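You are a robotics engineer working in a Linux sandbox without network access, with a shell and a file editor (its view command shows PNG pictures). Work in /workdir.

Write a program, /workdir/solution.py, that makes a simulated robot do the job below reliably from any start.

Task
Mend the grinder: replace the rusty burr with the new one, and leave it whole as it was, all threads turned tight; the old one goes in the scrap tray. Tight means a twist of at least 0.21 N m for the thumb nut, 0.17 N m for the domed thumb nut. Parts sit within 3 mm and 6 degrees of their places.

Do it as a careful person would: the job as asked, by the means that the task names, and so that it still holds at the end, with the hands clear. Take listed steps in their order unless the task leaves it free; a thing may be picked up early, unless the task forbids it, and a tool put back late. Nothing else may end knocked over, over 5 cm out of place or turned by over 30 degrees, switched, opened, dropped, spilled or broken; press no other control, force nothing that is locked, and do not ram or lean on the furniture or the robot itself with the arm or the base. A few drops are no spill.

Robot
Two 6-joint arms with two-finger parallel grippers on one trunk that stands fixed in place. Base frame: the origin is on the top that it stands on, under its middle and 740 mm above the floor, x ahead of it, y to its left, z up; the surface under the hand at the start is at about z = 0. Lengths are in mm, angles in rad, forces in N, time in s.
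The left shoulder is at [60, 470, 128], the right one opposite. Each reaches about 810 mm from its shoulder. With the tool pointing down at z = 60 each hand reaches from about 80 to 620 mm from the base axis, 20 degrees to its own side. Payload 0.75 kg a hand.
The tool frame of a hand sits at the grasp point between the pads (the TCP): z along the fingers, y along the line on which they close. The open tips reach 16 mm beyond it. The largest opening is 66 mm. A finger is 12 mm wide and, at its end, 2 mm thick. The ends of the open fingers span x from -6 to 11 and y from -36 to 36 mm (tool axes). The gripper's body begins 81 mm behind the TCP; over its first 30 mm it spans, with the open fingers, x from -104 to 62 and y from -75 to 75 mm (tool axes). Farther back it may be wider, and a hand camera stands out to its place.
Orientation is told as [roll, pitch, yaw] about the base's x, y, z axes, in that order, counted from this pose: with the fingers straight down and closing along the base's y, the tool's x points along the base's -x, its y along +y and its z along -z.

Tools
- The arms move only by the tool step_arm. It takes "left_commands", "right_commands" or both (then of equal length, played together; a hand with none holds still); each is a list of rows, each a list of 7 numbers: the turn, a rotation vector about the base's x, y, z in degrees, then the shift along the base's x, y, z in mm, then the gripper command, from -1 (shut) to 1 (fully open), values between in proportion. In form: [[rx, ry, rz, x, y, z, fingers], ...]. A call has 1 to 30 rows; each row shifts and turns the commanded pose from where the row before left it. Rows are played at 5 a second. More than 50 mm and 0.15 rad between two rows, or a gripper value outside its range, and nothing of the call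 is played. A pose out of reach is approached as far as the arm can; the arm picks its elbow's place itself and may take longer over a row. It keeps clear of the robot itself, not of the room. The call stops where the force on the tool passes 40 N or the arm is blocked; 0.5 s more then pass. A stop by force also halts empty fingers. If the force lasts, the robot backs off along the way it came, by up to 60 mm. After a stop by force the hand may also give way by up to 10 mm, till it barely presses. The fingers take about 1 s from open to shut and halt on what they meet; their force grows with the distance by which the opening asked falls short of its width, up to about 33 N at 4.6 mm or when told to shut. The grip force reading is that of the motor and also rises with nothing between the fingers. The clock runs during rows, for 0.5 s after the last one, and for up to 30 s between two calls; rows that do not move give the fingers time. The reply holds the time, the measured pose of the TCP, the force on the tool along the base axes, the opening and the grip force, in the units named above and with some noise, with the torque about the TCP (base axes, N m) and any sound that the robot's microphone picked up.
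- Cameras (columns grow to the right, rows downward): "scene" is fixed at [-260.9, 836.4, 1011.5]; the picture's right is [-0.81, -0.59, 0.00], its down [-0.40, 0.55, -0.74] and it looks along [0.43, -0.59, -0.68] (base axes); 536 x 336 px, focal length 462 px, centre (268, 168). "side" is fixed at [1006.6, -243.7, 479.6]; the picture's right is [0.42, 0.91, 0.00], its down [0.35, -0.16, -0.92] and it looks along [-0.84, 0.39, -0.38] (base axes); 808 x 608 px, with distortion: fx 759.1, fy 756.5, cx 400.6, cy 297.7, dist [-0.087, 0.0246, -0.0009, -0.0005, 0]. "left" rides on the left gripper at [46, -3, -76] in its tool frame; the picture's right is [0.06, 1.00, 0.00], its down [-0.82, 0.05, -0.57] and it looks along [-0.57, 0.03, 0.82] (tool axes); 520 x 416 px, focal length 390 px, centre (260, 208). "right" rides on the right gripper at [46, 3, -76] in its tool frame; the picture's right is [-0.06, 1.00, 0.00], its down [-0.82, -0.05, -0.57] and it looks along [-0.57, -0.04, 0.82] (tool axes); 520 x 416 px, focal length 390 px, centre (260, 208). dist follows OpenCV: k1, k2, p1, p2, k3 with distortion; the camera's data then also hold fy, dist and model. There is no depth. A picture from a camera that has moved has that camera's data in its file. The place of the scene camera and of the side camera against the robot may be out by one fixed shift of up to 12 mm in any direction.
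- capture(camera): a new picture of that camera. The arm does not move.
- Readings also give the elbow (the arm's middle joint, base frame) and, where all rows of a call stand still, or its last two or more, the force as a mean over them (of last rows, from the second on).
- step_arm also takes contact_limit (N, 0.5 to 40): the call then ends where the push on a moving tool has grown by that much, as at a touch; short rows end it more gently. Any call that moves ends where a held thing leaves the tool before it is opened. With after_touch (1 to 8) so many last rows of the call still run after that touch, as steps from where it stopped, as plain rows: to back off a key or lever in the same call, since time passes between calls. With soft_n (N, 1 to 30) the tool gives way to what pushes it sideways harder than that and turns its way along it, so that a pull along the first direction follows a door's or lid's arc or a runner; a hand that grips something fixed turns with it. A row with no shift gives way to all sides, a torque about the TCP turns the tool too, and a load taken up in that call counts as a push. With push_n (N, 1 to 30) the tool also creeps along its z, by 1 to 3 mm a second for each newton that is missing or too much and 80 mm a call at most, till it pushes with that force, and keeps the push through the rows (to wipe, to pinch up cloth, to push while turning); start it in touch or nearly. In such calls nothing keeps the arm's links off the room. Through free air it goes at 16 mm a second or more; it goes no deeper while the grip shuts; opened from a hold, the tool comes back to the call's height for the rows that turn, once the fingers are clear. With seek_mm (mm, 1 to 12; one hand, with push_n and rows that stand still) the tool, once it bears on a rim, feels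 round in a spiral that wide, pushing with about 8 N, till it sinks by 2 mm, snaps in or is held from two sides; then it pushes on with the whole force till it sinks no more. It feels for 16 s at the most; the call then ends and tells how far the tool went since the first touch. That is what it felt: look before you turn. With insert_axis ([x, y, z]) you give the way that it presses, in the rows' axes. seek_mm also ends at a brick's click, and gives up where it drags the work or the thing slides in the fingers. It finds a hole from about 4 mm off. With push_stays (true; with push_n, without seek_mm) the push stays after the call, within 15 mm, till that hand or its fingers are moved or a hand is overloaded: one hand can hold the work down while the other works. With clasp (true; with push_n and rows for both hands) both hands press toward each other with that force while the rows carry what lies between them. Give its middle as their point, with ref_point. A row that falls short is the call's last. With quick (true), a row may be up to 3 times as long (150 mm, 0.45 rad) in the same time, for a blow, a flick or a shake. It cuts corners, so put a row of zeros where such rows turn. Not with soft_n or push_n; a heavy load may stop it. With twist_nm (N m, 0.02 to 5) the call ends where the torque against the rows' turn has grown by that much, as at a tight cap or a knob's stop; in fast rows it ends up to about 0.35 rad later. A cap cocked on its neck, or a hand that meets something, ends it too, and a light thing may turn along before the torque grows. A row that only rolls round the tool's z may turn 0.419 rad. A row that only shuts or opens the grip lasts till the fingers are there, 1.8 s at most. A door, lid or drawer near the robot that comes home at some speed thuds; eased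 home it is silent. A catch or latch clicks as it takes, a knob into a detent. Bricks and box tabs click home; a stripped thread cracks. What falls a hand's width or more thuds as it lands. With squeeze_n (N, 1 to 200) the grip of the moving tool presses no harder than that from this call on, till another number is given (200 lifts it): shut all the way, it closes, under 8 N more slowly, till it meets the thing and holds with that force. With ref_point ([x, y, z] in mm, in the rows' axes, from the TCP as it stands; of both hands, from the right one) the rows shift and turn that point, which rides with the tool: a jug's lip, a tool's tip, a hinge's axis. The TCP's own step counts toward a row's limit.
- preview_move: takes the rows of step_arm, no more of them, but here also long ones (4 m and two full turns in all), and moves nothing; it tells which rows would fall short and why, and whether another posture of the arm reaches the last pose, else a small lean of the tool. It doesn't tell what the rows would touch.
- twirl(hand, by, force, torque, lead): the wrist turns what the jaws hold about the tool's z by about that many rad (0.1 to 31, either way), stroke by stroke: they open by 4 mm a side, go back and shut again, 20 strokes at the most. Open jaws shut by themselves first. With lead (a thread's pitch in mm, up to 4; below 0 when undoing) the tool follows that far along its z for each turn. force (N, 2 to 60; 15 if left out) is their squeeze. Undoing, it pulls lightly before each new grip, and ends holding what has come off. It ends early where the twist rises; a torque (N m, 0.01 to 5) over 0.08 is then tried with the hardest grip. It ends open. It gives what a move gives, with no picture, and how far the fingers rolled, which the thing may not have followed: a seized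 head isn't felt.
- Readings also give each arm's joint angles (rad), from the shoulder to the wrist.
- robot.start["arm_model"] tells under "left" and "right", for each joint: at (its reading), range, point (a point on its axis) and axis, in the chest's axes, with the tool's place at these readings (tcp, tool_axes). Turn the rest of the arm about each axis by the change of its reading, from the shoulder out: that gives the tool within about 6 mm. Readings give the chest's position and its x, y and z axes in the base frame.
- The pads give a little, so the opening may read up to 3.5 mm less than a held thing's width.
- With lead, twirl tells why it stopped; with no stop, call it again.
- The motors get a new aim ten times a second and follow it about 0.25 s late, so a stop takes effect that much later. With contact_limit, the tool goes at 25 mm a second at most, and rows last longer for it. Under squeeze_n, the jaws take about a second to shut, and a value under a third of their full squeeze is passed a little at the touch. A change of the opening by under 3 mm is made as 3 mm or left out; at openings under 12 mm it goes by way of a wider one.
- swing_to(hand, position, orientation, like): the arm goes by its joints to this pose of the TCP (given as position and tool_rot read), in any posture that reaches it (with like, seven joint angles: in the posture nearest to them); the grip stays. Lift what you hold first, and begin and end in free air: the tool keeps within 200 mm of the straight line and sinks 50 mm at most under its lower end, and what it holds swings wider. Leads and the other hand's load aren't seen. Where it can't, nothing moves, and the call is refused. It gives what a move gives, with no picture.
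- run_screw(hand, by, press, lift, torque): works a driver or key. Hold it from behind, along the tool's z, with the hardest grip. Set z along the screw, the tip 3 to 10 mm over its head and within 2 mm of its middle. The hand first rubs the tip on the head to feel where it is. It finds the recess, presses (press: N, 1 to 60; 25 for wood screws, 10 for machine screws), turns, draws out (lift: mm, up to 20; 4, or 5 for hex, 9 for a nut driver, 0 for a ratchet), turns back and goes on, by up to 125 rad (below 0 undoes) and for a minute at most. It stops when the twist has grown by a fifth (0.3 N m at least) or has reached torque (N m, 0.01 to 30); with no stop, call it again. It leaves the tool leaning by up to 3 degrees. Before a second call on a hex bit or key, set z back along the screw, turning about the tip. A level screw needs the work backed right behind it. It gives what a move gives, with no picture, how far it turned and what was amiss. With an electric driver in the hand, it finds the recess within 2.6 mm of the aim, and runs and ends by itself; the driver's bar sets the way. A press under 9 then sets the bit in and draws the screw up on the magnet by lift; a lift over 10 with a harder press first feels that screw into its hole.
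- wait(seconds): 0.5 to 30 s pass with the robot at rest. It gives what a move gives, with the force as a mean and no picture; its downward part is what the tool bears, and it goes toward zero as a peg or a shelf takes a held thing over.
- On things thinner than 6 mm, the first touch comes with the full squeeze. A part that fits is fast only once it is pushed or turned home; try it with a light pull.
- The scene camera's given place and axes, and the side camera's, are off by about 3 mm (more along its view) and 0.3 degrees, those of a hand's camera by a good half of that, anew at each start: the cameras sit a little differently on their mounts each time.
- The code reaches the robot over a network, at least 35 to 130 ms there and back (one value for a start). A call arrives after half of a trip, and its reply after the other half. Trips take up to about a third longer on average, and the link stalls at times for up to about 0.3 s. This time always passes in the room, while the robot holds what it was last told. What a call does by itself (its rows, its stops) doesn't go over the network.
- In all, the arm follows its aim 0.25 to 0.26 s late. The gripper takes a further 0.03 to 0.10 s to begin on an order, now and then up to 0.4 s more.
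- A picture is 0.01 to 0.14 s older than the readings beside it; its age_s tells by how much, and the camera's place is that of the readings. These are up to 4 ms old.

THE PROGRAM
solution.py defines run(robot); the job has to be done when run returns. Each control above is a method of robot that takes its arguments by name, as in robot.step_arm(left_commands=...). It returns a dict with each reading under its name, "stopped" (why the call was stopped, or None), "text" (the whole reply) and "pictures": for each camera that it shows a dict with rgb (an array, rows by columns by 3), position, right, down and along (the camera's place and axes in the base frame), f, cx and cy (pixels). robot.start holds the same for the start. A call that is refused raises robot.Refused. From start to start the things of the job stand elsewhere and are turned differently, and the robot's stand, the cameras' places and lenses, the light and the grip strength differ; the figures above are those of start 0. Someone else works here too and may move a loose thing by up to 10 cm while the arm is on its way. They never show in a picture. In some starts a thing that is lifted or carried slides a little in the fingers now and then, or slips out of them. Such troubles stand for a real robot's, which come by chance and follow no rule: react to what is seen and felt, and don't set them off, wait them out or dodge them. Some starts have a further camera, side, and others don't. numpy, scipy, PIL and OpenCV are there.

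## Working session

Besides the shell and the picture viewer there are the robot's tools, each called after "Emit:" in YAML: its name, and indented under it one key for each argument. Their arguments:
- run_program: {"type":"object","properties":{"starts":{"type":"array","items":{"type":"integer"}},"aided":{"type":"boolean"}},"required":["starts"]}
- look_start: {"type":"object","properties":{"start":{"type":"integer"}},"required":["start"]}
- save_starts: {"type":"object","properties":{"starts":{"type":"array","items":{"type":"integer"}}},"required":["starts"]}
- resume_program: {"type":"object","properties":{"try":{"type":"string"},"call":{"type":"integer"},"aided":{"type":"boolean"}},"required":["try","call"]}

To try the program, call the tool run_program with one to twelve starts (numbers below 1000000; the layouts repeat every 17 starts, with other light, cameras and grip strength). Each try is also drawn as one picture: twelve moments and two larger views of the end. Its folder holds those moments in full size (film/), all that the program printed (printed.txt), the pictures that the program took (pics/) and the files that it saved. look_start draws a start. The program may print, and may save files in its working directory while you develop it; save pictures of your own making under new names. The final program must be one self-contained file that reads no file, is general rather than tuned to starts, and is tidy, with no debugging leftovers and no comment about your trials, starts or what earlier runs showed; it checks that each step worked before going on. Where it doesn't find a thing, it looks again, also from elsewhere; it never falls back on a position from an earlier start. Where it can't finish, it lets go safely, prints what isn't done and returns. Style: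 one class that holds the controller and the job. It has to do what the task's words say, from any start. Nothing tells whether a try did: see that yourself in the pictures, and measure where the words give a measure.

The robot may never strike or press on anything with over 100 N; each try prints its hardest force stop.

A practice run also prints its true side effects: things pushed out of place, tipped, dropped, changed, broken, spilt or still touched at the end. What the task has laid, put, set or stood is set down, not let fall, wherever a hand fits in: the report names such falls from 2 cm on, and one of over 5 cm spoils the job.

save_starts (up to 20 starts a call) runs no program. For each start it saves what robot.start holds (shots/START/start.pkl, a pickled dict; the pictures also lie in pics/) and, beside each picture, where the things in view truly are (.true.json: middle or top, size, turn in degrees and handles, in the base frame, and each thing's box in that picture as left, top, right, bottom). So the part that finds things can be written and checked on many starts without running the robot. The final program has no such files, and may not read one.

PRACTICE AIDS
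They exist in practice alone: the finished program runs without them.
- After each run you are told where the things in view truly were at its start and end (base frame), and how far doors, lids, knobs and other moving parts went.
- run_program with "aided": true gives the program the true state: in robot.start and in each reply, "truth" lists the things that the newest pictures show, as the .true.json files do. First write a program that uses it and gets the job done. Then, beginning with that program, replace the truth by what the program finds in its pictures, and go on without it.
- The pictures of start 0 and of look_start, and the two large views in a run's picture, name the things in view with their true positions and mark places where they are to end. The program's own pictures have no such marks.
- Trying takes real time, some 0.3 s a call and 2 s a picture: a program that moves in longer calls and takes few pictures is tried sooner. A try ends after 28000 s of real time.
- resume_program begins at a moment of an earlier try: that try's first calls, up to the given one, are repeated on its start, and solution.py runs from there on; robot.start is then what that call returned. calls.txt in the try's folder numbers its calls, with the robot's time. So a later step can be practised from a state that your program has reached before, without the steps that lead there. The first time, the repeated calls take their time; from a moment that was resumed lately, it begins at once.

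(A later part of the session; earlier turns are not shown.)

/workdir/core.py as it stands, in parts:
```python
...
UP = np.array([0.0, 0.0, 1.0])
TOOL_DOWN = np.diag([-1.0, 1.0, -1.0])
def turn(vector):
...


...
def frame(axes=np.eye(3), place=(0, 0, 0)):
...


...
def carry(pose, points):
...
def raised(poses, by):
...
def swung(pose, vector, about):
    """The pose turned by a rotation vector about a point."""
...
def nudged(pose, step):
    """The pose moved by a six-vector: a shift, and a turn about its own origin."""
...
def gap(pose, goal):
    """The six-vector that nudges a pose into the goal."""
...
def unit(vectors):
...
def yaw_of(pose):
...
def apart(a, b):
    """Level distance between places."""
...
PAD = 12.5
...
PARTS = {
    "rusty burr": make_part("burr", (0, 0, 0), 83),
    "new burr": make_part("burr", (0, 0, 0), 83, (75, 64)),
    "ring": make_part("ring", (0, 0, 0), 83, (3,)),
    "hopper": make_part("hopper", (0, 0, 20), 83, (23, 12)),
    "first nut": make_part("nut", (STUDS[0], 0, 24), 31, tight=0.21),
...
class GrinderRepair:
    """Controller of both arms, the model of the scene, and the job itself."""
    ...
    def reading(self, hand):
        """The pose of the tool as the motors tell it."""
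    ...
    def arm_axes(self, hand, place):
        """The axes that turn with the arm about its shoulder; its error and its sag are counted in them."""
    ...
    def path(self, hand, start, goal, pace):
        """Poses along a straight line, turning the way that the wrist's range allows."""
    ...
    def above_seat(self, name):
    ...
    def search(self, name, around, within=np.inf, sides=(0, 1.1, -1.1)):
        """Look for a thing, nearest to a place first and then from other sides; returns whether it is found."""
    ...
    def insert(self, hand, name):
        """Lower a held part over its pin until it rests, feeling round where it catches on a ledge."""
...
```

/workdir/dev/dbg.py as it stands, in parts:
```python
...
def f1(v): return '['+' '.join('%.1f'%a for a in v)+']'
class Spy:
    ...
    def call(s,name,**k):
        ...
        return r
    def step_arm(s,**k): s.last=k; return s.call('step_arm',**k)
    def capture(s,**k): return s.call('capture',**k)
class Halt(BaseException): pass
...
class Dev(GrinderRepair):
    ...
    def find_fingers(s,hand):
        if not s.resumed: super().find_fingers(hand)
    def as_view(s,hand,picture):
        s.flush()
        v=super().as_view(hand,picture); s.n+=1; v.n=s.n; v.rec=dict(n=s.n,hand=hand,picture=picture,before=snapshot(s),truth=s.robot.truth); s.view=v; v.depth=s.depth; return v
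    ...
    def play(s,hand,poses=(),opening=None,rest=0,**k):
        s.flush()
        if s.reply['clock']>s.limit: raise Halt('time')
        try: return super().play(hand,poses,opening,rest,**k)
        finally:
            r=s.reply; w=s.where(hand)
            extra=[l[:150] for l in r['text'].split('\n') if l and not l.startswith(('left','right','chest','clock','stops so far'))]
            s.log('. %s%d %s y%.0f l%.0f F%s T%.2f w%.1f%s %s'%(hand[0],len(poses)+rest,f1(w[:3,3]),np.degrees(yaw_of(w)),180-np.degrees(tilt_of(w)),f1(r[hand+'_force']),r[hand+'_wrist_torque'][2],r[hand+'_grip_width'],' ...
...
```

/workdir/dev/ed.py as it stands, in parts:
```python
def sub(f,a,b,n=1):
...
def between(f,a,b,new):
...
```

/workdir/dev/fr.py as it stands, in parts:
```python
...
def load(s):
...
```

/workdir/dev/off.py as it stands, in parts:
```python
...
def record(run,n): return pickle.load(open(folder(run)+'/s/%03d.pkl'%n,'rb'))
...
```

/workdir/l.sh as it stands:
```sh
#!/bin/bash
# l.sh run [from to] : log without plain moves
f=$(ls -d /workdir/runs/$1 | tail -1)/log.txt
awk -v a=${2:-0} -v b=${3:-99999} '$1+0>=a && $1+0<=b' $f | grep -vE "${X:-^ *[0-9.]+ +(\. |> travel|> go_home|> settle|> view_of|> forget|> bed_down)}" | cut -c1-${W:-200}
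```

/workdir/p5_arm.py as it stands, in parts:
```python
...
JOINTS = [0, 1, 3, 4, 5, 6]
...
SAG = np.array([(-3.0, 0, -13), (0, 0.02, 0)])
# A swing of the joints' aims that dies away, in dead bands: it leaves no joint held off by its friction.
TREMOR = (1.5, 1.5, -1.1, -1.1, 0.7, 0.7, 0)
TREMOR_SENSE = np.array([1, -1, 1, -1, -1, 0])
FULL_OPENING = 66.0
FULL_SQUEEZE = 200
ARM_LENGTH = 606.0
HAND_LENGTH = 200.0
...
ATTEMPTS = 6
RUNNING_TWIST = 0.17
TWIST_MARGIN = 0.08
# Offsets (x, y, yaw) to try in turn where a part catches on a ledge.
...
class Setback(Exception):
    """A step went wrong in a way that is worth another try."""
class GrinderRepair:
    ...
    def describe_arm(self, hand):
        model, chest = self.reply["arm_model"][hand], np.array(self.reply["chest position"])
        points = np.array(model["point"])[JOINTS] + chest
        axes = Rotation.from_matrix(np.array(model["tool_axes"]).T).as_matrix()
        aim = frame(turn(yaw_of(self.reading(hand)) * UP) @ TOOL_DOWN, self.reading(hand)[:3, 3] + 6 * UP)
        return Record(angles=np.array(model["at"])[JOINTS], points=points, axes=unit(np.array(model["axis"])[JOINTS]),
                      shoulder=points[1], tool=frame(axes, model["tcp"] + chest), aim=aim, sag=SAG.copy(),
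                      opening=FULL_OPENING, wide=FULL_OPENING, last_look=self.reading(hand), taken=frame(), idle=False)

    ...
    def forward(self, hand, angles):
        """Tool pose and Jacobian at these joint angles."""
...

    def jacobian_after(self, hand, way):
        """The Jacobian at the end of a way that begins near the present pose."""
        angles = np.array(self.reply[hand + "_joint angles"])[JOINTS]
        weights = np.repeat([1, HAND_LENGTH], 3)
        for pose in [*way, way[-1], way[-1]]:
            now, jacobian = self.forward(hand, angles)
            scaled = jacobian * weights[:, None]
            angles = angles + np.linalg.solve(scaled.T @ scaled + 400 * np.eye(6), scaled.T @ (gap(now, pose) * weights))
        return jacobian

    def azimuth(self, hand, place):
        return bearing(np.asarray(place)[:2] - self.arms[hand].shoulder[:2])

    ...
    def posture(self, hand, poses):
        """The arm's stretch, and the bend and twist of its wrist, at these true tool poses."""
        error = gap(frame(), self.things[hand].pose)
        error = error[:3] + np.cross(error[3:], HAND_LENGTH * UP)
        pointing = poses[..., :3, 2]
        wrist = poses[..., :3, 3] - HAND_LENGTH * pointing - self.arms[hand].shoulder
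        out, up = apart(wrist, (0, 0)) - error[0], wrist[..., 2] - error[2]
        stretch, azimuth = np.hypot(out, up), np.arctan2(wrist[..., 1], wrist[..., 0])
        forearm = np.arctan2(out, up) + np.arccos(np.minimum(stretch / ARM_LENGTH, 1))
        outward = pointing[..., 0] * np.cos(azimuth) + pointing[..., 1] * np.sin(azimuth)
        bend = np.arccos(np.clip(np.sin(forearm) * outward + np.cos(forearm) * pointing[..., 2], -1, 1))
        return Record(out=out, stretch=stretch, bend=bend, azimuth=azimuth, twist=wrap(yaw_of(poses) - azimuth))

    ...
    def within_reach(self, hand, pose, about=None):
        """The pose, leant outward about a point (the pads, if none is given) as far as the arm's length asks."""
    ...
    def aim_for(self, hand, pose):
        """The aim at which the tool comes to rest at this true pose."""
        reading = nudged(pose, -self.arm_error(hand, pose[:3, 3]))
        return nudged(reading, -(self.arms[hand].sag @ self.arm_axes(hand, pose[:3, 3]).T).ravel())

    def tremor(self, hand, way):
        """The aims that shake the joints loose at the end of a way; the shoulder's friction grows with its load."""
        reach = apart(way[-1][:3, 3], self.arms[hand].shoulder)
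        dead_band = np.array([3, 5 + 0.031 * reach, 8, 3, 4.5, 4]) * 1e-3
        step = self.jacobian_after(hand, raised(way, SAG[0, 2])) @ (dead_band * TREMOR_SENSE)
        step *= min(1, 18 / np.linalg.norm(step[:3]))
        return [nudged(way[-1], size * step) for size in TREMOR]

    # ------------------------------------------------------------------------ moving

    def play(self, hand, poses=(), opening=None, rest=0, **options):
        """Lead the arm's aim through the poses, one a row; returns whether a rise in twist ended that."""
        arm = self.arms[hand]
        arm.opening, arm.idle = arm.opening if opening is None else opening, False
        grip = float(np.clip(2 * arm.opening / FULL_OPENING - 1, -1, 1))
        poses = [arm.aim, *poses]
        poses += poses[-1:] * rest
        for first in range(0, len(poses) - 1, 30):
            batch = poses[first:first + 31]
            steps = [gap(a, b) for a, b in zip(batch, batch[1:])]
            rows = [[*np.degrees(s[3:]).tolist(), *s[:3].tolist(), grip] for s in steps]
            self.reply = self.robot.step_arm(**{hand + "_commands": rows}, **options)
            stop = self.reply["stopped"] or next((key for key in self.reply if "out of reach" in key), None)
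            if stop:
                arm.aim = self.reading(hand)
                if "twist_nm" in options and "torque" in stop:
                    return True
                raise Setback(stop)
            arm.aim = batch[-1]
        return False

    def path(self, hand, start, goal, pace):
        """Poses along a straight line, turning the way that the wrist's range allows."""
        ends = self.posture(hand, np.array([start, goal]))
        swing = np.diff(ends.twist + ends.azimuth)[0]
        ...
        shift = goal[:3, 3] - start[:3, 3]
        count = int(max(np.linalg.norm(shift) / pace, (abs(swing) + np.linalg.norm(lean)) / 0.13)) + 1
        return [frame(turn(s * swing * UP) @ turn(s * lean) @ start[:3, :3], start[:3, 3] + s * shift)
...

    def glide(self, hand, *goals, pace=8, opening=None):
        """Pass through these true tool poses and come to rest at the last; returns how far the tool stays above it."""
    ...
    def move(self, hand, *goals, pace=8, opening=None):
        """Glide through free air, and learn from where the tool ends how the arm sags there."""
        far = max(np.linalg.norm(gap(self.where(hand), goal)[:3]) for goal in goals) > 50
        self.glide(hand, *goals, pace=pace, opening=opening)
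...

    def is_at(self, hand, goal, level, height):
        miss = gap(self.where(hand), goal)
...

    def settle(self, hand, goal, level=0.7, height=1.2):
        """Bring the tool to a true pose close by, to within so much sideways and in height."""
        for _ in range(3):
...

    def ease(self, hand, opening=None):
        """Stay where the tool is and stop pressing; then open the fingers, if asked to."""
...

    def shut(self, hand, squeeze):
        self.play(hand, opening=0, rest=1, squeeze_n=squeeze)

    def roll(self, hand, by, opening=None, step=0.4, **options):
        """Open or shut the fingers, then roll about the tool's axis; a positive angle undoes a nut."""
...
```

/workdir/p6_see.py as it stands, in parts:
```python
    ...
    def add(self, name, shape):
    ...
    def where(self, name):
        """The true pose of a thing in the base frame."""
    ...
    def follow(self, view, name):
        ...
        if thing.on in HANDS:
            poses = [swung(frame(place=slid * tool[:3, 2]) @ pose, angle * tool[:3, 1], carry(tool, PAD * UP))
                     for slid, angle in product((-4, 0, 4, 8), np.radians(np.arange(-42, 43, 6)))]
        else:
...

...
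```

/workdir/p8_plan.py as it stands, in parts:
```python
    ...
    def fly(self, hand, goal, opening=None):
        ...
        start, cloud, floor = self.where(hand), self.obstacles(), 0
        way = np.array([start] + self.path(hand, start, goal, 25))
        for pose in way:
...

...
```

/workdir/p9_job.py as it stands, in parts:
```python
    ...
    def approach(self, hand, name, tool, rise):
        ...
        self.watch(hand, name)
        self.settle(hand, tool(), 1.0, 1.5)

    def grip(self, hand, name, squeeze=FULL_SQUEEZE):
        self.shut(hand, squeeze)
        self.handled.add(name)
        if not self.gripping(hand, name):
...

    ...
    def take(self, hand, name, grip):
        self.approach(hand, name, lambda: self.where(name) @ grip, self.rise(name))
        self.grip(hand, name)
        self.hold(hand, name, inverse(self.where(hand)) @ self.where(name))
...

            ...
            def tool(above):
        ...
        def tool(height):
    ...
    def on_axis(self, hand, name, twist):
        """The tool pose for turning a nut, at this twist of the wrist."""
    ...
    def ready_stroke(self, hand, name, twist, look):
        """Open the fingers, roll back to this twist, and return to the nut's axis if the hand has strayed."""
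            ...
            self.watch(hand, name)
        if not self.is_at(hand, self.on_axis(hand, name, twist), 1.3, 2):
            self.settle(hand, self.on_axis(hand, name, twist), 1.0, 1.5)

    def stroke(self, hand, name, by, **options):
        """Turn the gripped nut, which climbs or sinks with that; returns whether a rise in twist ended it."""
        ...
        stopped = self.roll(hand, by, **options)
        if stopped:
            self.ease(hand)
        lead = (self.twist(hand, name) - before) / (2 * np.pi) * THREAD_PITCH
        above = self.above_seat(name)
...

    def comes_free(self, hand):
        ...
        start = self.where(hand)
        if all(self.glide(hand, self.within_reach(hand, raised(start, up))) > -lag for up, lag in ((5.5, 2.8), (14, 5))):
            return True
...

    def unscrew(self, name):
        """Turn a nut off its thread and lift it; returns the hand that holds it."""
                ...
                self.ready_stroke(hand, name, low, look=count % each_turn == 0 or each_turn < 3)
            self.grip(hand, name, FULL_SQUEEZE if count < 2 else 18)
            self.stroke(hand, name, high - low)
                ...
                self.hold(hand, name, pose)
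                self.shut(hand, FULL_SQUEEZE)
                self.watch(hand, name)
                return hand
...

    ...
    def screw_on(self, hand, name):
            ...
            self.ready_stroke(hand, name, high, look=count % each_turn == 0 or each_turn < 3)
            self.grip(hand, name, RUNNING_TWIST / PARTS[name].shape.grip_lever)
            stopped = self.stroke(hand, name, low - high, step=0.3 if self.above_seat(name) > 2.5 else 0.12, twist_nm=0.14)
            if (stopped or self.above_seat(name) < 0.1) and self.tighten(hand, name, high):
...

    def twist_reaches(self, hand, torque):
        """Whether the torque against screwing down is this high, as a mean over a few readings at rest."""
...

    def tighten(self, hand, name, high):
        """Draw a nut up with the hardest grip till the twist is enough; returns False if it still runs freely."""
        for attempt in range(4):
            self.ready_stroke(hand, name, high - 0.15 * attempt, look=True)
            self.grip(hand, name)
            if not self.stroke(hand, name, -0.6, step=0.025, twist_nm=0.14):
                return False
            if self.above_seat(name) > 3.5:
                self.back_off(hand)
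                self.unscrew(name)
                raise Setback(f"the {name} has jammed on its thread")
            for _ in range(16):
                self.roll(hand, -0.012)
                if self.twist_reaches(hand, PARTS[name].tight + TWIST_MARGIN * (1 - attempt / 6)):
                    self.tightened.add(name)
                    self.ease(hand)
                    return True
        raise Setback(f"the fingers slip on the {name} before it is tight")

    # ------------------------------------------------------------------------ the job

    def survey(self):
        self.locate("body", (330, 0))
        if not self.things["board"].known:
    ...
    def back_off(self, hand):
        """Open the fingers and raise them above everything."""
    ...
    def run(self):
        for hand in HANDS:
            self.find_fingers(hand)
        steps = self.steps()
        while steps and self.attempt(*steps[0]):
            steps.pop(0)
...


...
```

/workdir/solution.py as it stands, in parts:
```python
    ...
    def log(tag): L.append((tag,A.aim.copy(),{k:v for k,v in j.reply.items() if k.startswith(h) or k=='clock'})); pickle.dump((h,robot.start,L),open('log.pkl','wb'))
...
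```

```bash
cd /workdir && cat > dev/a16.py <<'E'
import sys,pickle,glob; sys.path.insert(0,'/workdir')
from core import *
np.set_printoptions(precision=1,suppress=True,linewidth=200)
ALL={}
for f in sorted(glob.glob('/workdir/runs/016_start*/log.pkl')):
    h,start,L=pickle.load(open(f,'rb'))
    class R: pass
    R.start=start; j=GrinderRepair(R); D={}
    for tag,aim,r in L:
        j.reply=dict(start,**r); g=gap(aim,j.reading(h)); g=(g.reshape(2,3)@j.arm_axes(h,aim[:3,3]))
        D.setdefault(tag,[]).append(np.r_[g[0],np.degrees(g[1])])
    print(f[-20:],h,'swung',D.pop('swung')[0], 'clock',L[0][2]['clock'])
    for k in sorted(D):
        a=np.array(D[k]); ALL.setdefault(k,[]).append((a.mean(0),a.std(0,ddof=1)))
for k,v in ALL.items():
    v=np.array(v); print(f'{k:6s}','mean z',v[:,0,2],'std z',v[:,1,2],'rms std',np.sqrt((v[:,1]**2).mean(0)).round(2).tolist(), 'mean',v[:,0].mean(0))
E
python3 dev/a16.py
```

```text
s/016_start0/log.pkl right swung [-0.2 -0.2 -5.7 -0.   1.1  0. ] clock 0.8
/016_start10/log.pkl right swung [-1.1  0.2 -4.5 -0.1  0.7  0.1] clock 0.8
/016_start11/log.pkl left swung [ 0.2 -0.1 -5.9 -0.   1.   0. ] clock 0.8
s/016_start3/log.pkl left swung [-0.1 -0.2 -5.2 -0.2  0.8  0. ] clock 0.8
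back   mean z [-14.4 -16.1 -14.8 -15.8] std z [2.  1.4 2.5 2.8] rms std [0.87, 0.85, 2.25, 0.09, 0.26, 0.1] mean [  1.2   0.  -15.3   0.    1.7   0. ]
base   mean z [-14.8 -14.4 -14.3 -15.5] std z [2.  2.6 2.8 3.4] rms std [0.86, 0.84, 2.74, 0.1, 0.26, 0.07] mean [  1.3  -0.2 -14.7   0.    1.6  -0. ]
dwell  mean z [-15.2 -15.3 -15.  -15.1] std z [2.2 2.1 2.2 3.3] rms std [0.84, 0.73, 2.51, 0.12, 0.28, 0.09] mean [  1.3  -0.1 -15.1   0.    1.6   0. ]
elbow  mean z [-14.4 -15.1 -15.5 -16.1] std z [1.4 2.8 3.6 3.7] rms std [0.88, 0.54, 3.04, 0.11, 0.3, 0.1] mean [  1.3  -0.3 -15.3   0.    1.7   0. ]
fine   mean z [-14.6 -15.7 -12.9 -12.9] std z [1.7 2.5 2.  3.8] rms std [0.67, 0.58, 2.66, 0.08, 0.29, 0.08] mean [  1.2  -0.  -14.    0.    1.7   0. ]
none   mean z [-15.6 -14.3 -14.1 -14.1] std z [1.7 2.5 2.8 4.4] rms std [0.75, 0.8, 3.04, 0.1, 0.28, 0.1] mean [  1.4  -0.1 -14.5   0.    1.6   0. ]
slow   mean z [-16.  -16.6 -15.7 -17.2] std z [2.2 2.1 2.  4.2] rms std [0.84, 0.75, 2.77, 0.12, 0.29, 0.09] mean [  1.4  -0.2 -16.4   0.    1.8  -0. ]
soft   mean z [-15.6 -16.8 -16.  -17.6] std z [2.4 1.9 1.6 1.7] rms std [0.75, 0.57, 1.91, 0.1, 0.2, 0.08] mean [  1.6  -0.2 -16.5   0.    1.8  -0. ]
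```

```bash
cd /workdir && for s in 6 7 10 11 15 9; do echo "== $s"; awk '/> screw_on/{f=1} /> back_off/{if(t)exit} /> tighten/{t=1} f' runs/014_start$s/log.txt | grep -E "twist_nm|> tighten|\. [lr][12] .* w2[3-7]\.[0-9] *$" | sed -E 's/^ *[0-9.]+ +//; s/\. [lr]([0-9]+) \[[^]]*\] (y-?[0-9]+) l[0-9]+ F\[[^]]*\] T(-?[0-9.]+) w[0-9.]+/\1:\2:\3/; s/\{.twist_nm.: 0.14\}//; s/\[.stopped in row ([0-9]+).*/STOP\1/; s/> tighten.*/|TIGHTEN|/' | tr '\n' ' ' | sed 's/  */ /g'; echo; done; X='> travel|> go_home|> forget|> bed_down|stroke_range|> view_of|match' K=second_nut,first_nut C=150 ./e.sh 014_start10 545 558
```

```text
== 6
8:y-16:0.01 8:y-17:-0.02 8:y-16:0.00 8:y-17:-0.02 8:y-17:0.01 8:y-17:0.07 8:y-17:-0.03 8:y-17:0.04 8:y-16:-0.01 8:y-17:-0.02 8:y-17:0.00 8:y-17:0.00 8:y-16:0.04 8:y-17:0.01 8:y-16:0.01 19:y-17:0.05 19:y-17:0.00 19:y44:-0.17 STOP11 1:y44:-0.13 |TIGHTEN| 25:y90:-0.24 STOP12 1:y90:-0.04 2:y90:0.05 2:y90:0.17 2:y89:0.20 2:y89:0.19 2:y88:0.24 2:y87:0.24 2:y86:0.27 1:y86:0.21 2:y86:0.30 1:y86:0.21 2:y85:0.26 2:y85:0.30 1:y84:0.25 1:y84:0.21 2:y84:0.33 1:y84:0.28 1:y84:0.22 2:y84:0.28 1:y83:0.24 2:y83:0.35 1:y82:0.31 1:y82:0.24 1:y82:-0.10 
== 7
8:y-142:0.01 8:y-143:0.06 8:y-143:0.08 8:y-142:0.05 8:y-142:0.05 8:y-143:0.05 8:y-142:0.06 8:y-143:0.07 8:y-143:0.04 8:y-143:0.06 8:y-143:0.02 8:y-143:0.04 8:y-143:0.04 8:y-143:0.06 8:y-142:0.06 8:y-143:0.05 19:y-143:0.04 19:y-142:0.10 19:y-44:-0.11 STOP5 |TIGHTEN| 25:y-26:-0.20 STOP5 1:y-26:0.03 2:y-26:0.10 2:y-27:0.20 2:y-27:0.23 2:y-28:0.26 2:y-29:0.22 2:y-29:0.29 1:y-29:0.21 2:y-30:0.26 2:y-30:0.30 1:y-31:0.23 2:y-31:0.30 1:y-31:0.21 2:y-32:0.30 1:y-32:0.25 1:y-32:0.20 2:y-33:0.32 1:y-33:0.27 1:y-33:0.28 1:y-33:-0.01 
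== 10
8:y-146:0.04 8:y-146:0.07 8:y-146:0.03 8:y-146:0.06 8:y-147:0.05 8:y-146:0.07 8:y-146:0.05 8:y-146:0.05 8:y-146:0.03 8:y-146:0.04 8:y-147:0.04 8:y-146:0.05 8:y-146:0.04 8:y-146:0.03 8:y-146:0.05 18:y-147:0.04 18:y-146:0.05 18:y-146:0.04 18:y-81:-0.16 STOP9 1:y-81:-0.09 |TIGHTEN| 
== 11
8:y30:0.03 8:y30:0.05 8:y30:0.04 8:y30:0.06 8:y30:0.06 8:y30:0.07 8:y30:0.05 8:y29:0.02 8:y30:0.05 8:y30:0.02 8:y30:0.08 8:y30:0.01 8:y30:0.06 8:y30:0.05 18:y30:0.02 18:y30:0.05 18:y30:0.05 18:y30:0.04 18:y30:0.03 18:y30:0.09 18:y113:-0.16 STOP6 1:y113:-0.02 |TIGHTEN| 25:y138:-0.18 STOP4 1:y138:-0.12 2:y138:0.12 2:y138:0.21 2:y138:0.24 2:y137:0.29 1:y137:0.25 1:y137:0.22 2:y136:0.27 1:y136:0.24 2:y136:0.31 1:y136:0.25 1:y136:0.18 2:y135:0.30 1:y135:0.22 2:y134:0.34 1:y134:0.29 1:y134:0.22 2:y134:0.31 1:y133:0.25 1:y133:0.24 2:y133:0.31 1:y133:0.24 1:y133:0.22 2:y133:0.33 1:y132:0.30 1:y132:0.28 1:y132:-0.11 
== 15
8:y55:-0.01 8:y55:0.05 8:y55:0.04 8:y55:0.01 8:y55:0.03 8:y55:0.05 8:y55:0.00 8:y55:0.03 8:y55:0.00 8:y55:0.07 8:y54:-0.01 8:y55:0.04 8:y55:-0.01 8:y55:0.06 18:y55:0.05 18:y55:0.04 18:y54:0.04 18:y55:0.05 18:y54:0.02 18:y89:-0.18 STOP14 1:y90:-0.25 |TIGHTEN| 25:y164:-0.20 STOP4 1:y164:0.12 2:y164:0.23 2:y164:0.28 1:y164:0.28 1:y164:0.24 2:y163:0.33 1:y163:0.30 1:y163:0.21 2:y163:0.31 1:y163:0.26 1:y162:0.28 2:y162:0.30 1:y161:0.27 1:y161:0.26 2:y161:0.36 1:y161:0.28 1:y161:0.25 1:y161:0.05 
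== 9
20:y141:0.05 20:y141:0.04 20:y141:0.07 20:y141:0.05 20:y141:0.03 47:y141:0.03 47:y141:0.00 STOP17 47:y84:-0.13 STOP4 1:y84:-0.03 |TIGHTEN| 25:y94:-0.18 STOP4 1:y94:0.03 2:y94:0.17 2:y94:0.17 2:y93:0.17 2:y92:0.21 2:y92:0.17 2:y91:0.22 2:y91:0.21 2:y90:0.21 2:y89:0.21 2:y89:0.29 1:y89:0.25 1:y89:0.27 1:y88:-0.01 
 545.7 . l6 [319.4 27.4 136.5] y-33 l0 F[7.2 -11.7 3.5] T-0.02 w37.1
 545.7 > settle(left, [320.3 28.6 139.6], 1.00, 1.50)
 547.8 . l8 [319.7 28.8 138.8] y-32 l0 F[2.2 -3.5 0.4] T0.03 w37.1 miss[-0.6 0.2 -0.8][0.1 0.1 -0.1]
 549.0 . l1 [319.9 29.0 138.8] y-32 l0 F[1.7 -1.5 0.9] T-0.05 w25.8 sq16
 551.7 . l18 [319.7 29.3 138.9] y-81 l1 F[3.3 -6.1 3.6] T-0.16 w25.4 {'twist_nm': 0.14} ['stopped in row 9 (left hand): the torque grew by the amount 
 552.4 . l1 [320.8 25.6 144.0] y-81 l1 F[-14.3 23.8 -10.4] T-0.09 w25.4
 552.4 > tighten(left, first nut, 0.48)
 554.0 . l4 [325.8 22.0 154.1] y-32 l2 F[-7.4 15.4 -4.7] T-0.01 w37.4
 554.0 > settle(left, [320.6 28.7 139.7], 1.00, 1.50)
 554.0 #44 l first_nut:124/0.83 E first nut[3.7 -5.0 2.1] t1/0
 556.4 . l8 [325.9 19.9 152.7] y-31 l2 F[5.3 -9.6 9.3] T-0.08 w37.0 miss[5.3 -8.7 13.0][-0.0 -1.9 0.6]
 556.4 !! SETBACK the hand has met something
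 556.4 > recover()
 556.4 > put_away(left)
 556.4 > lower_away(left)
 556.4 > back_off(left)
 557.2 . l1 [331.6 12.9 167.7] y-30 l4 F[-7.1 15.9 -5.7] T-0.04 w37.4
 558.0 . l1 [331.9 12.6 168.5] y-30 l4 F[-8.3 15.3 -5.5] T-0.05 w37.4
```

```bash
cd /workdir && grep -h "stopped" runs/014_start9/log.txt | cut -c1-330; python3 - <<'E'
import sys; sys.path.insert(0,'dev')
from off import *
import re
for s,nm in ((6,'thumb nut'),(7,'thumb nut'),(11,'thumb nut'),(15,'thumb nut'),(9,'domed thumb nut'),(5,'domed thumb nut')):
    L=open('runs/014_start%d/log.txt'%s).read().split('\n'); i=max(k for k,l in enumerate(L) if '> tighten' in l)
    n=int(re.search(r'#(\d+)',[l for l in L[i:] if '#' in l][0]).group(1)); r=record('014_start%d'%s,n)
    y0=[l for l in L[i:] if "'squeeze_n': 200" in l][0]; j=[k for k,l in enumerate(L) if '< tighten = True' in l][-1]
    print(s,[(t['centre'],t['yaw']) for t in r['truth'] if t['name'] in (nm,'spice grinder body')],'hand',re.search(r' y(-?\d+)',y0).group(1),'->',re.search(r' y(-?\d+)',L[j-1]).group(1))
E
ls runs/014_start6; tail -5 runs/014_start6/printed.txt | cut -c1-600
```

```text
 617.9  . l47 [306.9 19.4 194.1] y141 l2 F[6.0 -9.4 -0.8] T0.00 w0.0 {'twist_nm': 0.14} ['stopped in row 17 (left hand): the held thing left the tool; the commanded pose is now the measured one']
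 617.9  !! SETBACK stopped in row 17 (left hand): the held thing left the tool; the commanded pose is now the measured one
 663.4  . l47 [295.5 23.8 189.3] y84 l0 F[4.7 -9.9 7.5] T-0.13 w24.3 {'twist_nm': 0.14} ['stopped in row 4 (left hand): the torque grew by the amount asked; the commanded pose is now the measured one']
 674.4   . l25 [295.1 24.4 188.1] y94 l0 F[5.4 -8.5 8.2] T-0.18 w23.7 {'twist_nm': 0.14} ['stopped in row 4 (left hand): the torque grew by the amount asked; the commanded pose is now the measured one']
6 [([351.0, 153.0, 92.0], -136.0), ([398.0, 197.0, 122.0], -114.0), ([305.0, 109.0, 122.0], -136.0)] hand 103 -> 82
7 [([354.0, 105.0, 92.0], -81.0), ([344.0, 168.0, 122.0], -81.0), ([364.0, 42.0, 122.0], 40.0)] hand -23 -> -33
11 [([257.0, 41.0, 92.0], -97.0), ([265.0, 104.0, 122.0], -97.0), ([249.0, -23.0, 122.0], -44.0)] hand 139 -> 132
15 [([330.0, -42.0, 92.0], -72.0), ([311.0, 19.0, 122.0], -72.0), ([350.0, -102.0, 122.0], -22.0)] hand 165 -> 161
9 [([298.0, 32.0, 92.0], -51.0), ([298.0, 32.0, 176.0], -118.0)] hand 96 -> 88
5 [([337.0, 91.0, 92.0], -96.0), ([337.0, 91.0, 176.0], -9.0)] hand 104 -> 102
calls.txt
ckpt_01_122.5_-241.1.pkl
ckpt_02_412.5_-165.4.pkl
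ckpt_03_649.0_-40.8.pkl
ckpt_04_655.1_-157.4.pkl
core_used.py
film
film.png
log.txt
o
pics
printed.txt
s
solution.py
The grinder is mended.
END steps 5 clock 655 calls 331 pics 45 wall 1831 cpu 44
```

```bash
cd /workdir && X='> travel|> go_home|> forget|> bed_down|stroke_range|> view_of|match' K=domed_nut,body C=150 ./e.sh 014_start9 580 664 | cut -c1-140
```

```text
 581.8 . l8 [296.1 23.6 188.9] y95 l0 F[0.8 -2.5 0.2] T-0.03 w34.6 miss[0.3 -0.1 0.0][-0.0 -0.1 0.0]
 583.4 . l1 [295.5 23.5 189.2] y95 l0 F[-4.0 7.1 0.7] T0.04 w24.6 sq12
 593.9 . l47 [295.8 23.2 188.5] y141 l1 F[5.5 -10.9 10.4] T0.03 w24.3 {'twist_nm': 0.14}
 597.7 . l15 [296.8 23.4 182.4] y94 l1 F[-2.5 4.7 -5.3] T0.01 w34.6
 597.7 > settle(left, [295.8 23.7 188.0], 1.00, 1.50)
 597.7 #76 l body:119/0.80 domed_nut:97/0.87 E body[-2.2 -8.3 0.0] y0.2; domed nut[-2.5 -9.0 0.9] t2/0
 600.2 . l8 [295.8 24.0 187.8] y95 l0 F[-3.3 6.0 -4.3] T0.05 w34.6 miss[0.1 0.3 -0.2][-0.1 0.2 -0.0]
 601.8 . l1 [295.6 23.8 188.0] y95 l0 F[-2.2 4.1 -0.4] T0.04 w24.6 sq12
 617.9 . l47 [306.9 19.4 194.1] y141 l2 F[6.0 -9.4 -0.8] T0.00 w0.0 {'twist_nm': 0.14} ['stopped in row 17 (left hand): the held thing left 
 617.9 !! SETBACK stopped in row 17 (left hand): the held thing left the tool; the commanded pose is now the measured one
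 617.9 > recover()
 617.9 > put_away(left)
 617.9 > lower_away(left)
 617.9 > back_off(left)
 618.7 . l1 [308.4 20.9 199.1] y141 l2 F[-1.7 5.1 -4.8] T0.05 w0.0
 620.0 . l1 [307.4 20.2 198.3] y141 l2 F[3.4 -5.3 2.0] T-0.06 w33.9
 622.7 . l11 [306.7 20.8 220.3] y141 l3 F[-6.5 9.7 -6.7] T0.01 w33.9 miss[-0.2 1.4 11.2][-0.9 0.4 -0.5]
 624.9 . l8 [306.8 19.8 234.5] y141 l3 F[0.9 -2.8 1.6] T0.02 w33.9 miss[-0.1 0.4 10.4][-1.0 0.4 -0.5]
 624.9 > screw_on(left, domed nut)
 624.9 > approach(left, domed nut, _, 25)
 646.4 . l95 [298.4 20.3 237.7] y95 l1 F[-6.4 10.4 -7.9] T0.02 w33.9 miss[2.7 -3.4 4.7][-0.2 0.5 -0.2]
 646.4 #77 l body:106/0.83 domed_nut:62/0.78 E body[-2.3 -8.3 0.0] y0.3; domed nut[-2.6 -9.0 1.9] t2/0
 649.2 . l10 [296.6 21.8 218.4] y95 l0 F[-1.3 1.2 -2.1] T0.01 w33.9 miss[0.9 -1.9 0.5][-0.1 0.3 0.1]
 649.2 #78 l body:109/0.88 domed_nut:69/0.79 E body[-2.4 -8.3 0.0] y0.3; domed nut[-2.6 -9.0 1.8] t2/0
 651.9 . l9 [296.1 23.9 200.1] y95 l0 F[6.8 -10.8 5.6] T-0.02 w33.9 miss[0.4 0.2 -1.8][0.0 0.4 0.1]
 651.9 #79 l body:114/0.85 domed_nut:85/0.85 E body[-2.4 -8.3 0.0] y0.2; domed nut[-2.6 -9.0 1.8] t2/0
 654.5 . l9 [295.6 24.5 191.3] y95 l0 F[-0.5 0.3 -0.3] T0.01 w33.9 miss[-0.1 0.7 3.3][-0.1 -0.4 -0.1]
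 654.5 > settle(left, [295.6 23.7 187.9], 1.00, 1.50)
 654.5 #80 l body:116/0.84 domed_nut:93/0.88 E body[-2.4 -8.3 0.0] y0.2; domed nut[-2.6 -9.1 1.8] t2/0
 657.0 . l8 [295.1 24.6 186.9] y95 l0 F[4.7 -8.7 3.8] T0.00 w33.9 miss[-0.6 0.9 -1.0][0.1 0.1 -0.0]
 659.2 . l8 [296.3 23.9 188.9] y95 l0 F[-2.8 7.4 -5.4] T0.03 w33.9 miss[0.6 0.2 1.0][0.0 0.2 0.1]
 660.1 . l2 [296.3 23.9 189.3] y95 l0 F[-0.3 1.3 -2.4] T-0.02 w33.9
 660.1 #81 l body:119/0.84 domed_nut:93/0.88 E body[-2.4 -8.2 0.0] y0.2; domed nut[-2.6 -9.0 1.8] t2/0
 661.9 . l1 [295.4 23.8 189.4] y95 l0 F[-2.2 2.6 -0.4] T0.01 w24.3 sq12
 663.4 . l47 [295.5 23.8 189.3] y84 l0 F[4.7 -9.9 7.5] T-0.13 w24.3 {'twist_nm': 0.14} ['stopped in row 4 (left hand): the torque grew by th
```

```bash
cd /workdir && for s in 6 7 11 15 9; do echo "== $s"; grep -m1 -A7 "torque grew" runs/014_start$s/log.txt | grep " \. " | sed -E 's/ +/ /g' | cut -c1-130; done
```

```text
== 6
 607.6 . l19 [392.8 196.5 142.8] y44 l1 F[0.8 0.0 -0.3] T-0.17 w25.4 {'twist_nm': 0.14} ['stopped in row 11 (left hand): the torqu
 608.3 . l1 [392.7 196.5 142.5] y44 l1 F[10.5 -4.9 1.2] T-0.13 w25.4 
 609.9 . l4 [390.4 194.6 142.7] y103 l1 F[1.5 -0.3 -3.3] T0.01 w37.2 
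 612.2 . l8 [387.9 194.1 146.9] y104 l1 F[-2.2 1.5 -2.8] T0.01 w37.3 miss[-3.7 -3.0 7.3][-0.4 -1.0 0.7]
 614.4 . l8 [390.4 195.6 143.4] y103 l0 F[-1.1 -0.6 -0.8] T-0.01 w37.3 miss[-1.2 -1.5 3.8][-0.0 -0.4 0.2]
== 7
 620.6 . l19 [357.4 33.0 141.5] y-44 l0 F[2.1 -2.5 1.8] T-0.11 w27.4 {'twist_nm': 0.14} ['stopped in row 5 (left hand): the torque
 621.4 . l1 [360.2 30.7 151.3] y-43 l1 F[-6.4 8.1 -5.6] T0.01 w22.8 
 622.6 . l2 [361.3 29.8 154.0] y-24 l1 F[-5.7 8.7 -5.4] T0.01 w36.7 
 625.0 . l8 [361.7 28.7 154.1] y-22 l2 F[-5.0 8.0 -4.0] T-0.05 w36.7 miss[3.0 -4.4 14.2][-0.6 -1.6 0.8]
 627.5 . l9 [360.4 31.1 146.2] y-23 l1 F[3.4 -5.1 1.6] T0.02 w36.7 miss[1.7 -2.1 6.3][-0.4 -0.6 0.5]
== 11
 656.7 . r18 [251.8 -24.6 139.6] y113 l1 F[0.9 4.0 1.1] T-0.16 w25.5 {'twist_nm': 0.14} ['stopped in row 6 (right hand): the torqu
 657.5 . r1 [251.8 -24.6 139.6] y113 l1 F[3.5 6.7 4.6] T-0.02 w25.5 
 659.3 . r3 [251.1 -24.5 139.5] y139 l0 F[0.2 0.7 0.4] T0.02 w37.2 
 660.6 . r1 [251.9 -23.7 139.7] y139 l0 F[-0.8 -3.4 -0.5] T0.01 w27.0 {'squeeze_n': 200.0} 
 661.8 . r25 [251.9 -23.8 139.7] y138 l0 F[1.2 3.7 1.7] T-0.18 w27.0 {'twist_nm': 0.14} ['stopped in row 4 (right hand): the torqu
 662.6 . r1 [251.9 -23.8 139.7] y138 l0 F[0.9 3.9 1.7] T-0.12 w27.0 
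== 15
 645.4 . r18 [351.9 -100.3 139.6] y89 l2 F[-0.6 -0.6 -0.4] T-0.18 w25.5 {'twist_nm': 0.14} ['stopped in row 14 (right hand): the t
 646.3 . r1 [351.9 -100.3 139.7] y90 l2 F[-4.2 -4.8 -5.8] T-0.25 w25.5 
 648.1 . r5 [350.9 -99.1 147.5] y165 l1 F[-7.6 -9.7 -3.6] T-0.03 w37.2 
 650.9 . r8 [351.7 -96.3 141.9] y166 l2 F[4.7 5.9 2.8] T0.04 w37.2 miss[-0.7 2.0 2.9][0.2 1.5 1.6]
 653.2 . r8 [352.2 -97.5 138.6] y165 l1 F[-1.0 -2.5 -2.1] T-0.02 w37.2 miss[-0.1 0.7 -0.4][0.1 0.7 0.9]
== 9
 663.4 . l47 [295.5 23.8 189.3] y84 l0 F[4.7 -9.9 7.5] T-0.13 w24.3 {'twist_nm': 0.14} ['stopped in row 4 (left hand): the torque 
 664.1 . l1 [295.3 23.8 189.1] y84 l1 F[6.9 -12.3 9.9] T-0.03 w24.3 
 665.3 . l2 [295.6 25.2 185.3] y95 l1 F[6.1 -9.6 3.6] T-0.03 w34.2 
 667.8 . l8 [294.7 25.2 185.2] y96 l1 F[3.9 -8.9 3.8] T0.01 w34.2 miss[-0.9 1.4 -2.6][-0.2 -1.0 0.6]
 670.0 . l8 [295.5 25.5 189.1] y96 l1 F[-4.6 7.8 -5.7] T0.02 w34.2 miss[-0.1 1.7 1.3][-0.2 -0.5 0.3]
```

```bash
cd /workdir && mkdir -p old/v3 && cp p[0-9]_*.py old/v3/ && cat dev/ed.py && python3 - <<'E'
import sys; sys.path.insert(0,'dev')
from ed import *
f='p5_arm.py'
sub(f,'''TREMOR = (1.5, 1.5, -1.1, -1.1, 0.7, 0.7, 0)
''','''# A stretched arm needs the slow one.
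TREMOR = (1.5, 1.5, -1.1, -1.1, 0.7, 0.7, 0)
SLOW_TREMOR = (0.8, 1.5, 1.5, 0.6, -0.3, -1.1, -1.1, -0.2, 0.7, 0.7, 0)
''')
sub(f,'RUNNING_TWIST = 0.17\nTWIST_MARGIN = 0.08','RUNNING_TWIST = 0.15\nSLIPPING_TWIST = 0.25\nTWIST_MARGIN = 0.08')
sub(f,'''        aim = frame(turn(yaw_of(self.reading(hand)) * UP) @ TOOL_DOWN, self.reading(hand)[:3, 3] + 6 * UP)
''','')
sub(f,'''aim=aim, sag=SAG.copy(),
''','''aim=None, sag=SAG.copy(), landings=0,
''')
between(f,'    def jacobian_after','    def azimuth','''    def angles_after(self, hand, way):
        """The joint angles at the end of a way that begins near the present pose."""
        angles = np.array(self.reply[hand + "_joint angles"])[JOINTS]
        weights = np.repeat([1, HAND_LENGTH], 3)
        for pose in [*way, *way[-1:] * 5]:
            now, jacobian = self.forward(hand, angles)
            scaled = jacobian * weights[:, None]
            angles = angles + np.linalg.solve(scaled.T @ scaled + 400 * np.eye(6), scaled.T @ (gap(now, pose) * weights))
        return angles

    def wrist(self, hand, poses):
        """From the shoulder to the wrist."""
        return poses[..., :3, 3] - HAND_LENGTH * poses[..., :3, 2] - self.arms[hand].shoulder

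''')
sub(f,'''        pointing = poses[..., :3, 2]
        wrist = poses[..., :3, 3] - HAND_LENGTH * pointing - self.arms[hand].shoulder
''','''        pointing, wrist = poses[..., :3, 2], self.wrist(hand, poses)
''')
between(f,'        return nudged(reading, -(self.arms[hand].sag','    # ------------------------------------------------------------------------ moving','''        aim = nudged(reading, -(self.arms[hand].sag @ self.arm_axes(hand, pose[:3, 3]).T).ravel())
        wrist = self.wrist(hand, aim)
        return frame(place=min(ARM_LENGTH - 4 - np.linalg.norm(wrist), 0) * unit(wrist)) @ aim

    def tremor(self, hand, way):
        """The aims that shake the joints loose at the end of a way; the shoulder's friction grows with its load."""
        reach, angles = apart(way[-1][:3, 3], self.arms[hand].shoulder), self.angles_after(hand, way)
        dead_band = np.array([3, 5 + 0.031 * reach, 8, 3, 4.5, 4]) * 1e-3
        rest = self.forward(hand, angles)[0]
        sizes = SLOW_TREMOR if np.linalg.norm(self.wrist(hand, way[-1])) > 565 else TREMOR
        return [nudged(way[-1], gap(rest, self.forward(hand, angles + size * dead_band * TREMOR_SENSE)[0])) for size in sizes]

''')
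sub(f,'''    def play(self, hand, poses=()''','''    def fix_aim(self, hand):
        """Aim the arm at where it is; at the start and after a stop its aim is unknown."""
        arm, aim = self.arms[hand], self.aim_for(hand, self.where(hand))
        turned = Rotation.from_matrix(aim[:3, :3] @ TOOL_DOWN).as_euler("xyz")
        try:
            self.reply = self.robot.swing_to(hand=hand, position=aim[:3, 3].tolist(), orientation=turned.tolist(),
                                             like=list(self.reply[hand + "_joint angles"]))
            arm.aim = aim
        except self.robot.Refused:
            arm.aim = self.reading(hand)

    def play(self, hand, poses=()''')
sub(f,'''                arm.aim = self.reading(hand)
                if "twist''','''                self.fix_aim(hand)
                if "twist''')
sub(f,'def path(self, hand, start, goal, pace):','def path(self, hand, start, goal, pace, turning=0.14):')
sub(f,'np.linalg.norm(lean)) / 0.13)','np.linalg.norm(lean)) / turning)')
between(f,'        far = max(np.linalg.norm','    def is_at','''        arm, far = self.arms[hand], max(np.linalg.norm(gap(self.where(hand), goal)[:3]) for goal in goals) > 50
        self.glide(hand, *goals, pace=pace, opening=opening)
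        miss = gap(goals[-1], self.where(hand)).reshape(2, 3)
        if not far and miss[0, 2] > 8 and self.reply[hand + "_force"][2] > 9:
            raise Setback("the hand has met something")
        arm.landings = 1 if far else min(arm.landings + 1, 3)
        arm.sag += miss @ self.arm_axes(hand, goals[-1][:3, 3]) / arm.landings

''')
between(f,'    def settle','    def ease','''    def settle(self, hand, goal):
        """Bring the tool exactly to a true pose close by; with each try a little less exactly will do."""
        for slack in np.linspace(1, 2, 8):
            if self.is_at(hand, goal, slack, 1.5 * slack):
                return
            self.move(hand, goal)
        raise Setback("the hand doesn't come to rest where it should")

''')
f='p8_plan.py'
sub(f,'self.path(hand, start, goal, 25))','self.path(hand, start, goal, 25, 0.125))')
f='p6_see.py'
sub(f,'''            poses = [swung(frame(place=slid * tool[:3, 2]) @ pose, angle * tool[:3, 1], carry(tool, PAD * UP))
                     for slid, angle in product((-4, 0, 4, 8), np.radians(np.arange(-42, 43, 6)))]''','''            swings = [0] if PARTS[name].tight else np.radians(np.arange(-42, 43, 6))
            poses = [swung(frame(place=slid * tool[:3, 2]) @ pose, angle * tool[:3, 1], carry(tool, PAD * UP))
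                     for slid, angle in product((-4, 0, 4, 8), swings)]''')
f='p9_job.py'
sub(f,'self.settle(hand, tool(), 1.0, 1.5)','self.settle(hand, tool())')
sub(f,'''twist), 1.3, 2):
            self.settle(hand, self.on_axis(hand, name, twist), 1.0, 1.5)''','''twist), 1.3, 2.5):
            self.settle(hand, self.on_axis(hand, name, twist))''')
sub(f,'''        if stopped:
            self.ease(hand)
''','')
between(f,'        if all(self.glide(hand, self.within_reach(hand, raised(start, up)))','    def unscrew','''        if all(self.glide(hand, self.within_reach(hand, raised(start, up))) > -lag for up, lag in ((5.5, 3), (14, 7))):
            return True
        self.glide(hand, start)
        return False

''')
sub(f,'self.grip(hand, name, FULL_SQUEEZE if count < 2 else 18)','self.grip(hand, name)')
sub(f,'''                self.shut(hand, FULL_SQUEEZE)
''','')
sub(f,'RUNNING_TWIST / PARTS[name].shape.grip_lever','SLIPPING_TWIST / PARTS[name].shape.grip_lever')
sub(f,'else 0.12, twist_nm=0.14)','else 0.15, twist_nm=RUNNING_TWIST)')
between(f,'    def twist_reaches','    # ------------------------------------------------------------------------ the job','''    def tighten(self, hand, name, high):
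        """Draw a nut up with the hardest grip till the twist is enough; returns False if it still runs freely."""
        for attempt in range(4):
            self.ready_stroke(hand, name, high - 0.15 * attempt, look=True)
            self.grip(hand, name)
            readings = [0, 0]
            for count in range(24):
                self.stroke(hand, name, -0.03)
                readings.append(self.reply[hand + "_wrist_torque"][2])
                twist = np.mean(readings[-3:])
                if twist > RUNNING_TWIST and self.above_seat(name) > 3.5:
                    self.back_off(hand)
                    self.unscrew(name)
                    raise Setback(f"the {name} has jammed on its thread")
                if twist > PARTS[name].tight + TWIST_MARGIN * (1 - attempt / 6):
                    self.tightened.add(name)
                    self.ease(hand)
                    return True
                if count > 10 and twist < 0.8 * RUNNING_TWIST:
                    return False
        raise Setback(f"the fingers slip on the {name} before it is tight")

''')
sub(f,'''            self.find_fingers(hand)
        steps''','''            self.find_fingers(hand)
            self.fix_aim(hand)
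        steps''')
sub('p5_arm.py','''    def shut(self, hand, squeeze):
        self.play(hand, opening=0, rest=1, squeeze_n=squeeze)

''','')
sub(f,'        self.shut(hand, squeeze)\n','        self.play(hand, opening=0, rest=1, squeeze_n=squeeze)\n')
f='dev/dbg.py'
sub(f,"    def capture(s,**k)","    def swing_to(s,**k): return s.call('swing_to',**k)\n    def capture(s,**k)")
sub(f,"    def as_view(s,hand","""    def fix_aim(s,hand):
        if s.resumed and not s.n_played: return
        r=s.reply; a=s.where(hand); extra=[l[:150] for l in r['text'].split('\\n') if l and not l.startswith(('left_','right_','chest','clock','stops so far'))] if s.robot.calls>2 else ''
        super().fix_aim(hand); s.log('fix_aim %s T%.2f %s %s'%(f1(gap(a,s.where(hand))[:3]),r[hand+'_wrist_torque'][2],'REFUSED' if r is s.reply else s.reply['stopped'] or '',extra))
    n_played=0
    def as_view(s,hand""")
sub(f,"        if s.reply['clock']>s.limit","        s.n_played+=1\n        if s.reply['clock']>s.limit")
sub('dev/fake.py',"    def step_arm(s,**k):","    def swing_to(s,**k): return dict(s.j.reply)\n    def step_arm(s,**k):")
E
./build.sh && python3 dev/fake.py 0 1 13
```

```text
def sub(f,a,b,n=1):
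    f='/workdir/'+f; s=open(f).read(); assert s.count(a)>=1,(f,a); assert n==0 or s.count(a)==1,('many',f,a); open(f,'w').write(s.replace(a,b))
def between(f,a,b,new):
    f='/workdir/'+f; s=open(f).read(); i=s.index(a); k=s.index(b,i+1) if b else len(s); open(f,'w').write(s[:i]+new+s[k:])
--- 0
The grinder is mended.
END steps 18 clock 1584 calls 616 pics 0 wall 18 cpu 18
looks 203 hits 22 ik 0
--- 1
The grinder is mended.
END steps 18 clock 1772 calls 702 pics 0 wall 25 cpu 43
looks 208 hits 66 ik 0
--- 13
The grinder is mended.
END steps 18 clock 1548 calls 645 pics 0 wall 16 cpu 59
looks 208 hits 8 ik 0
```

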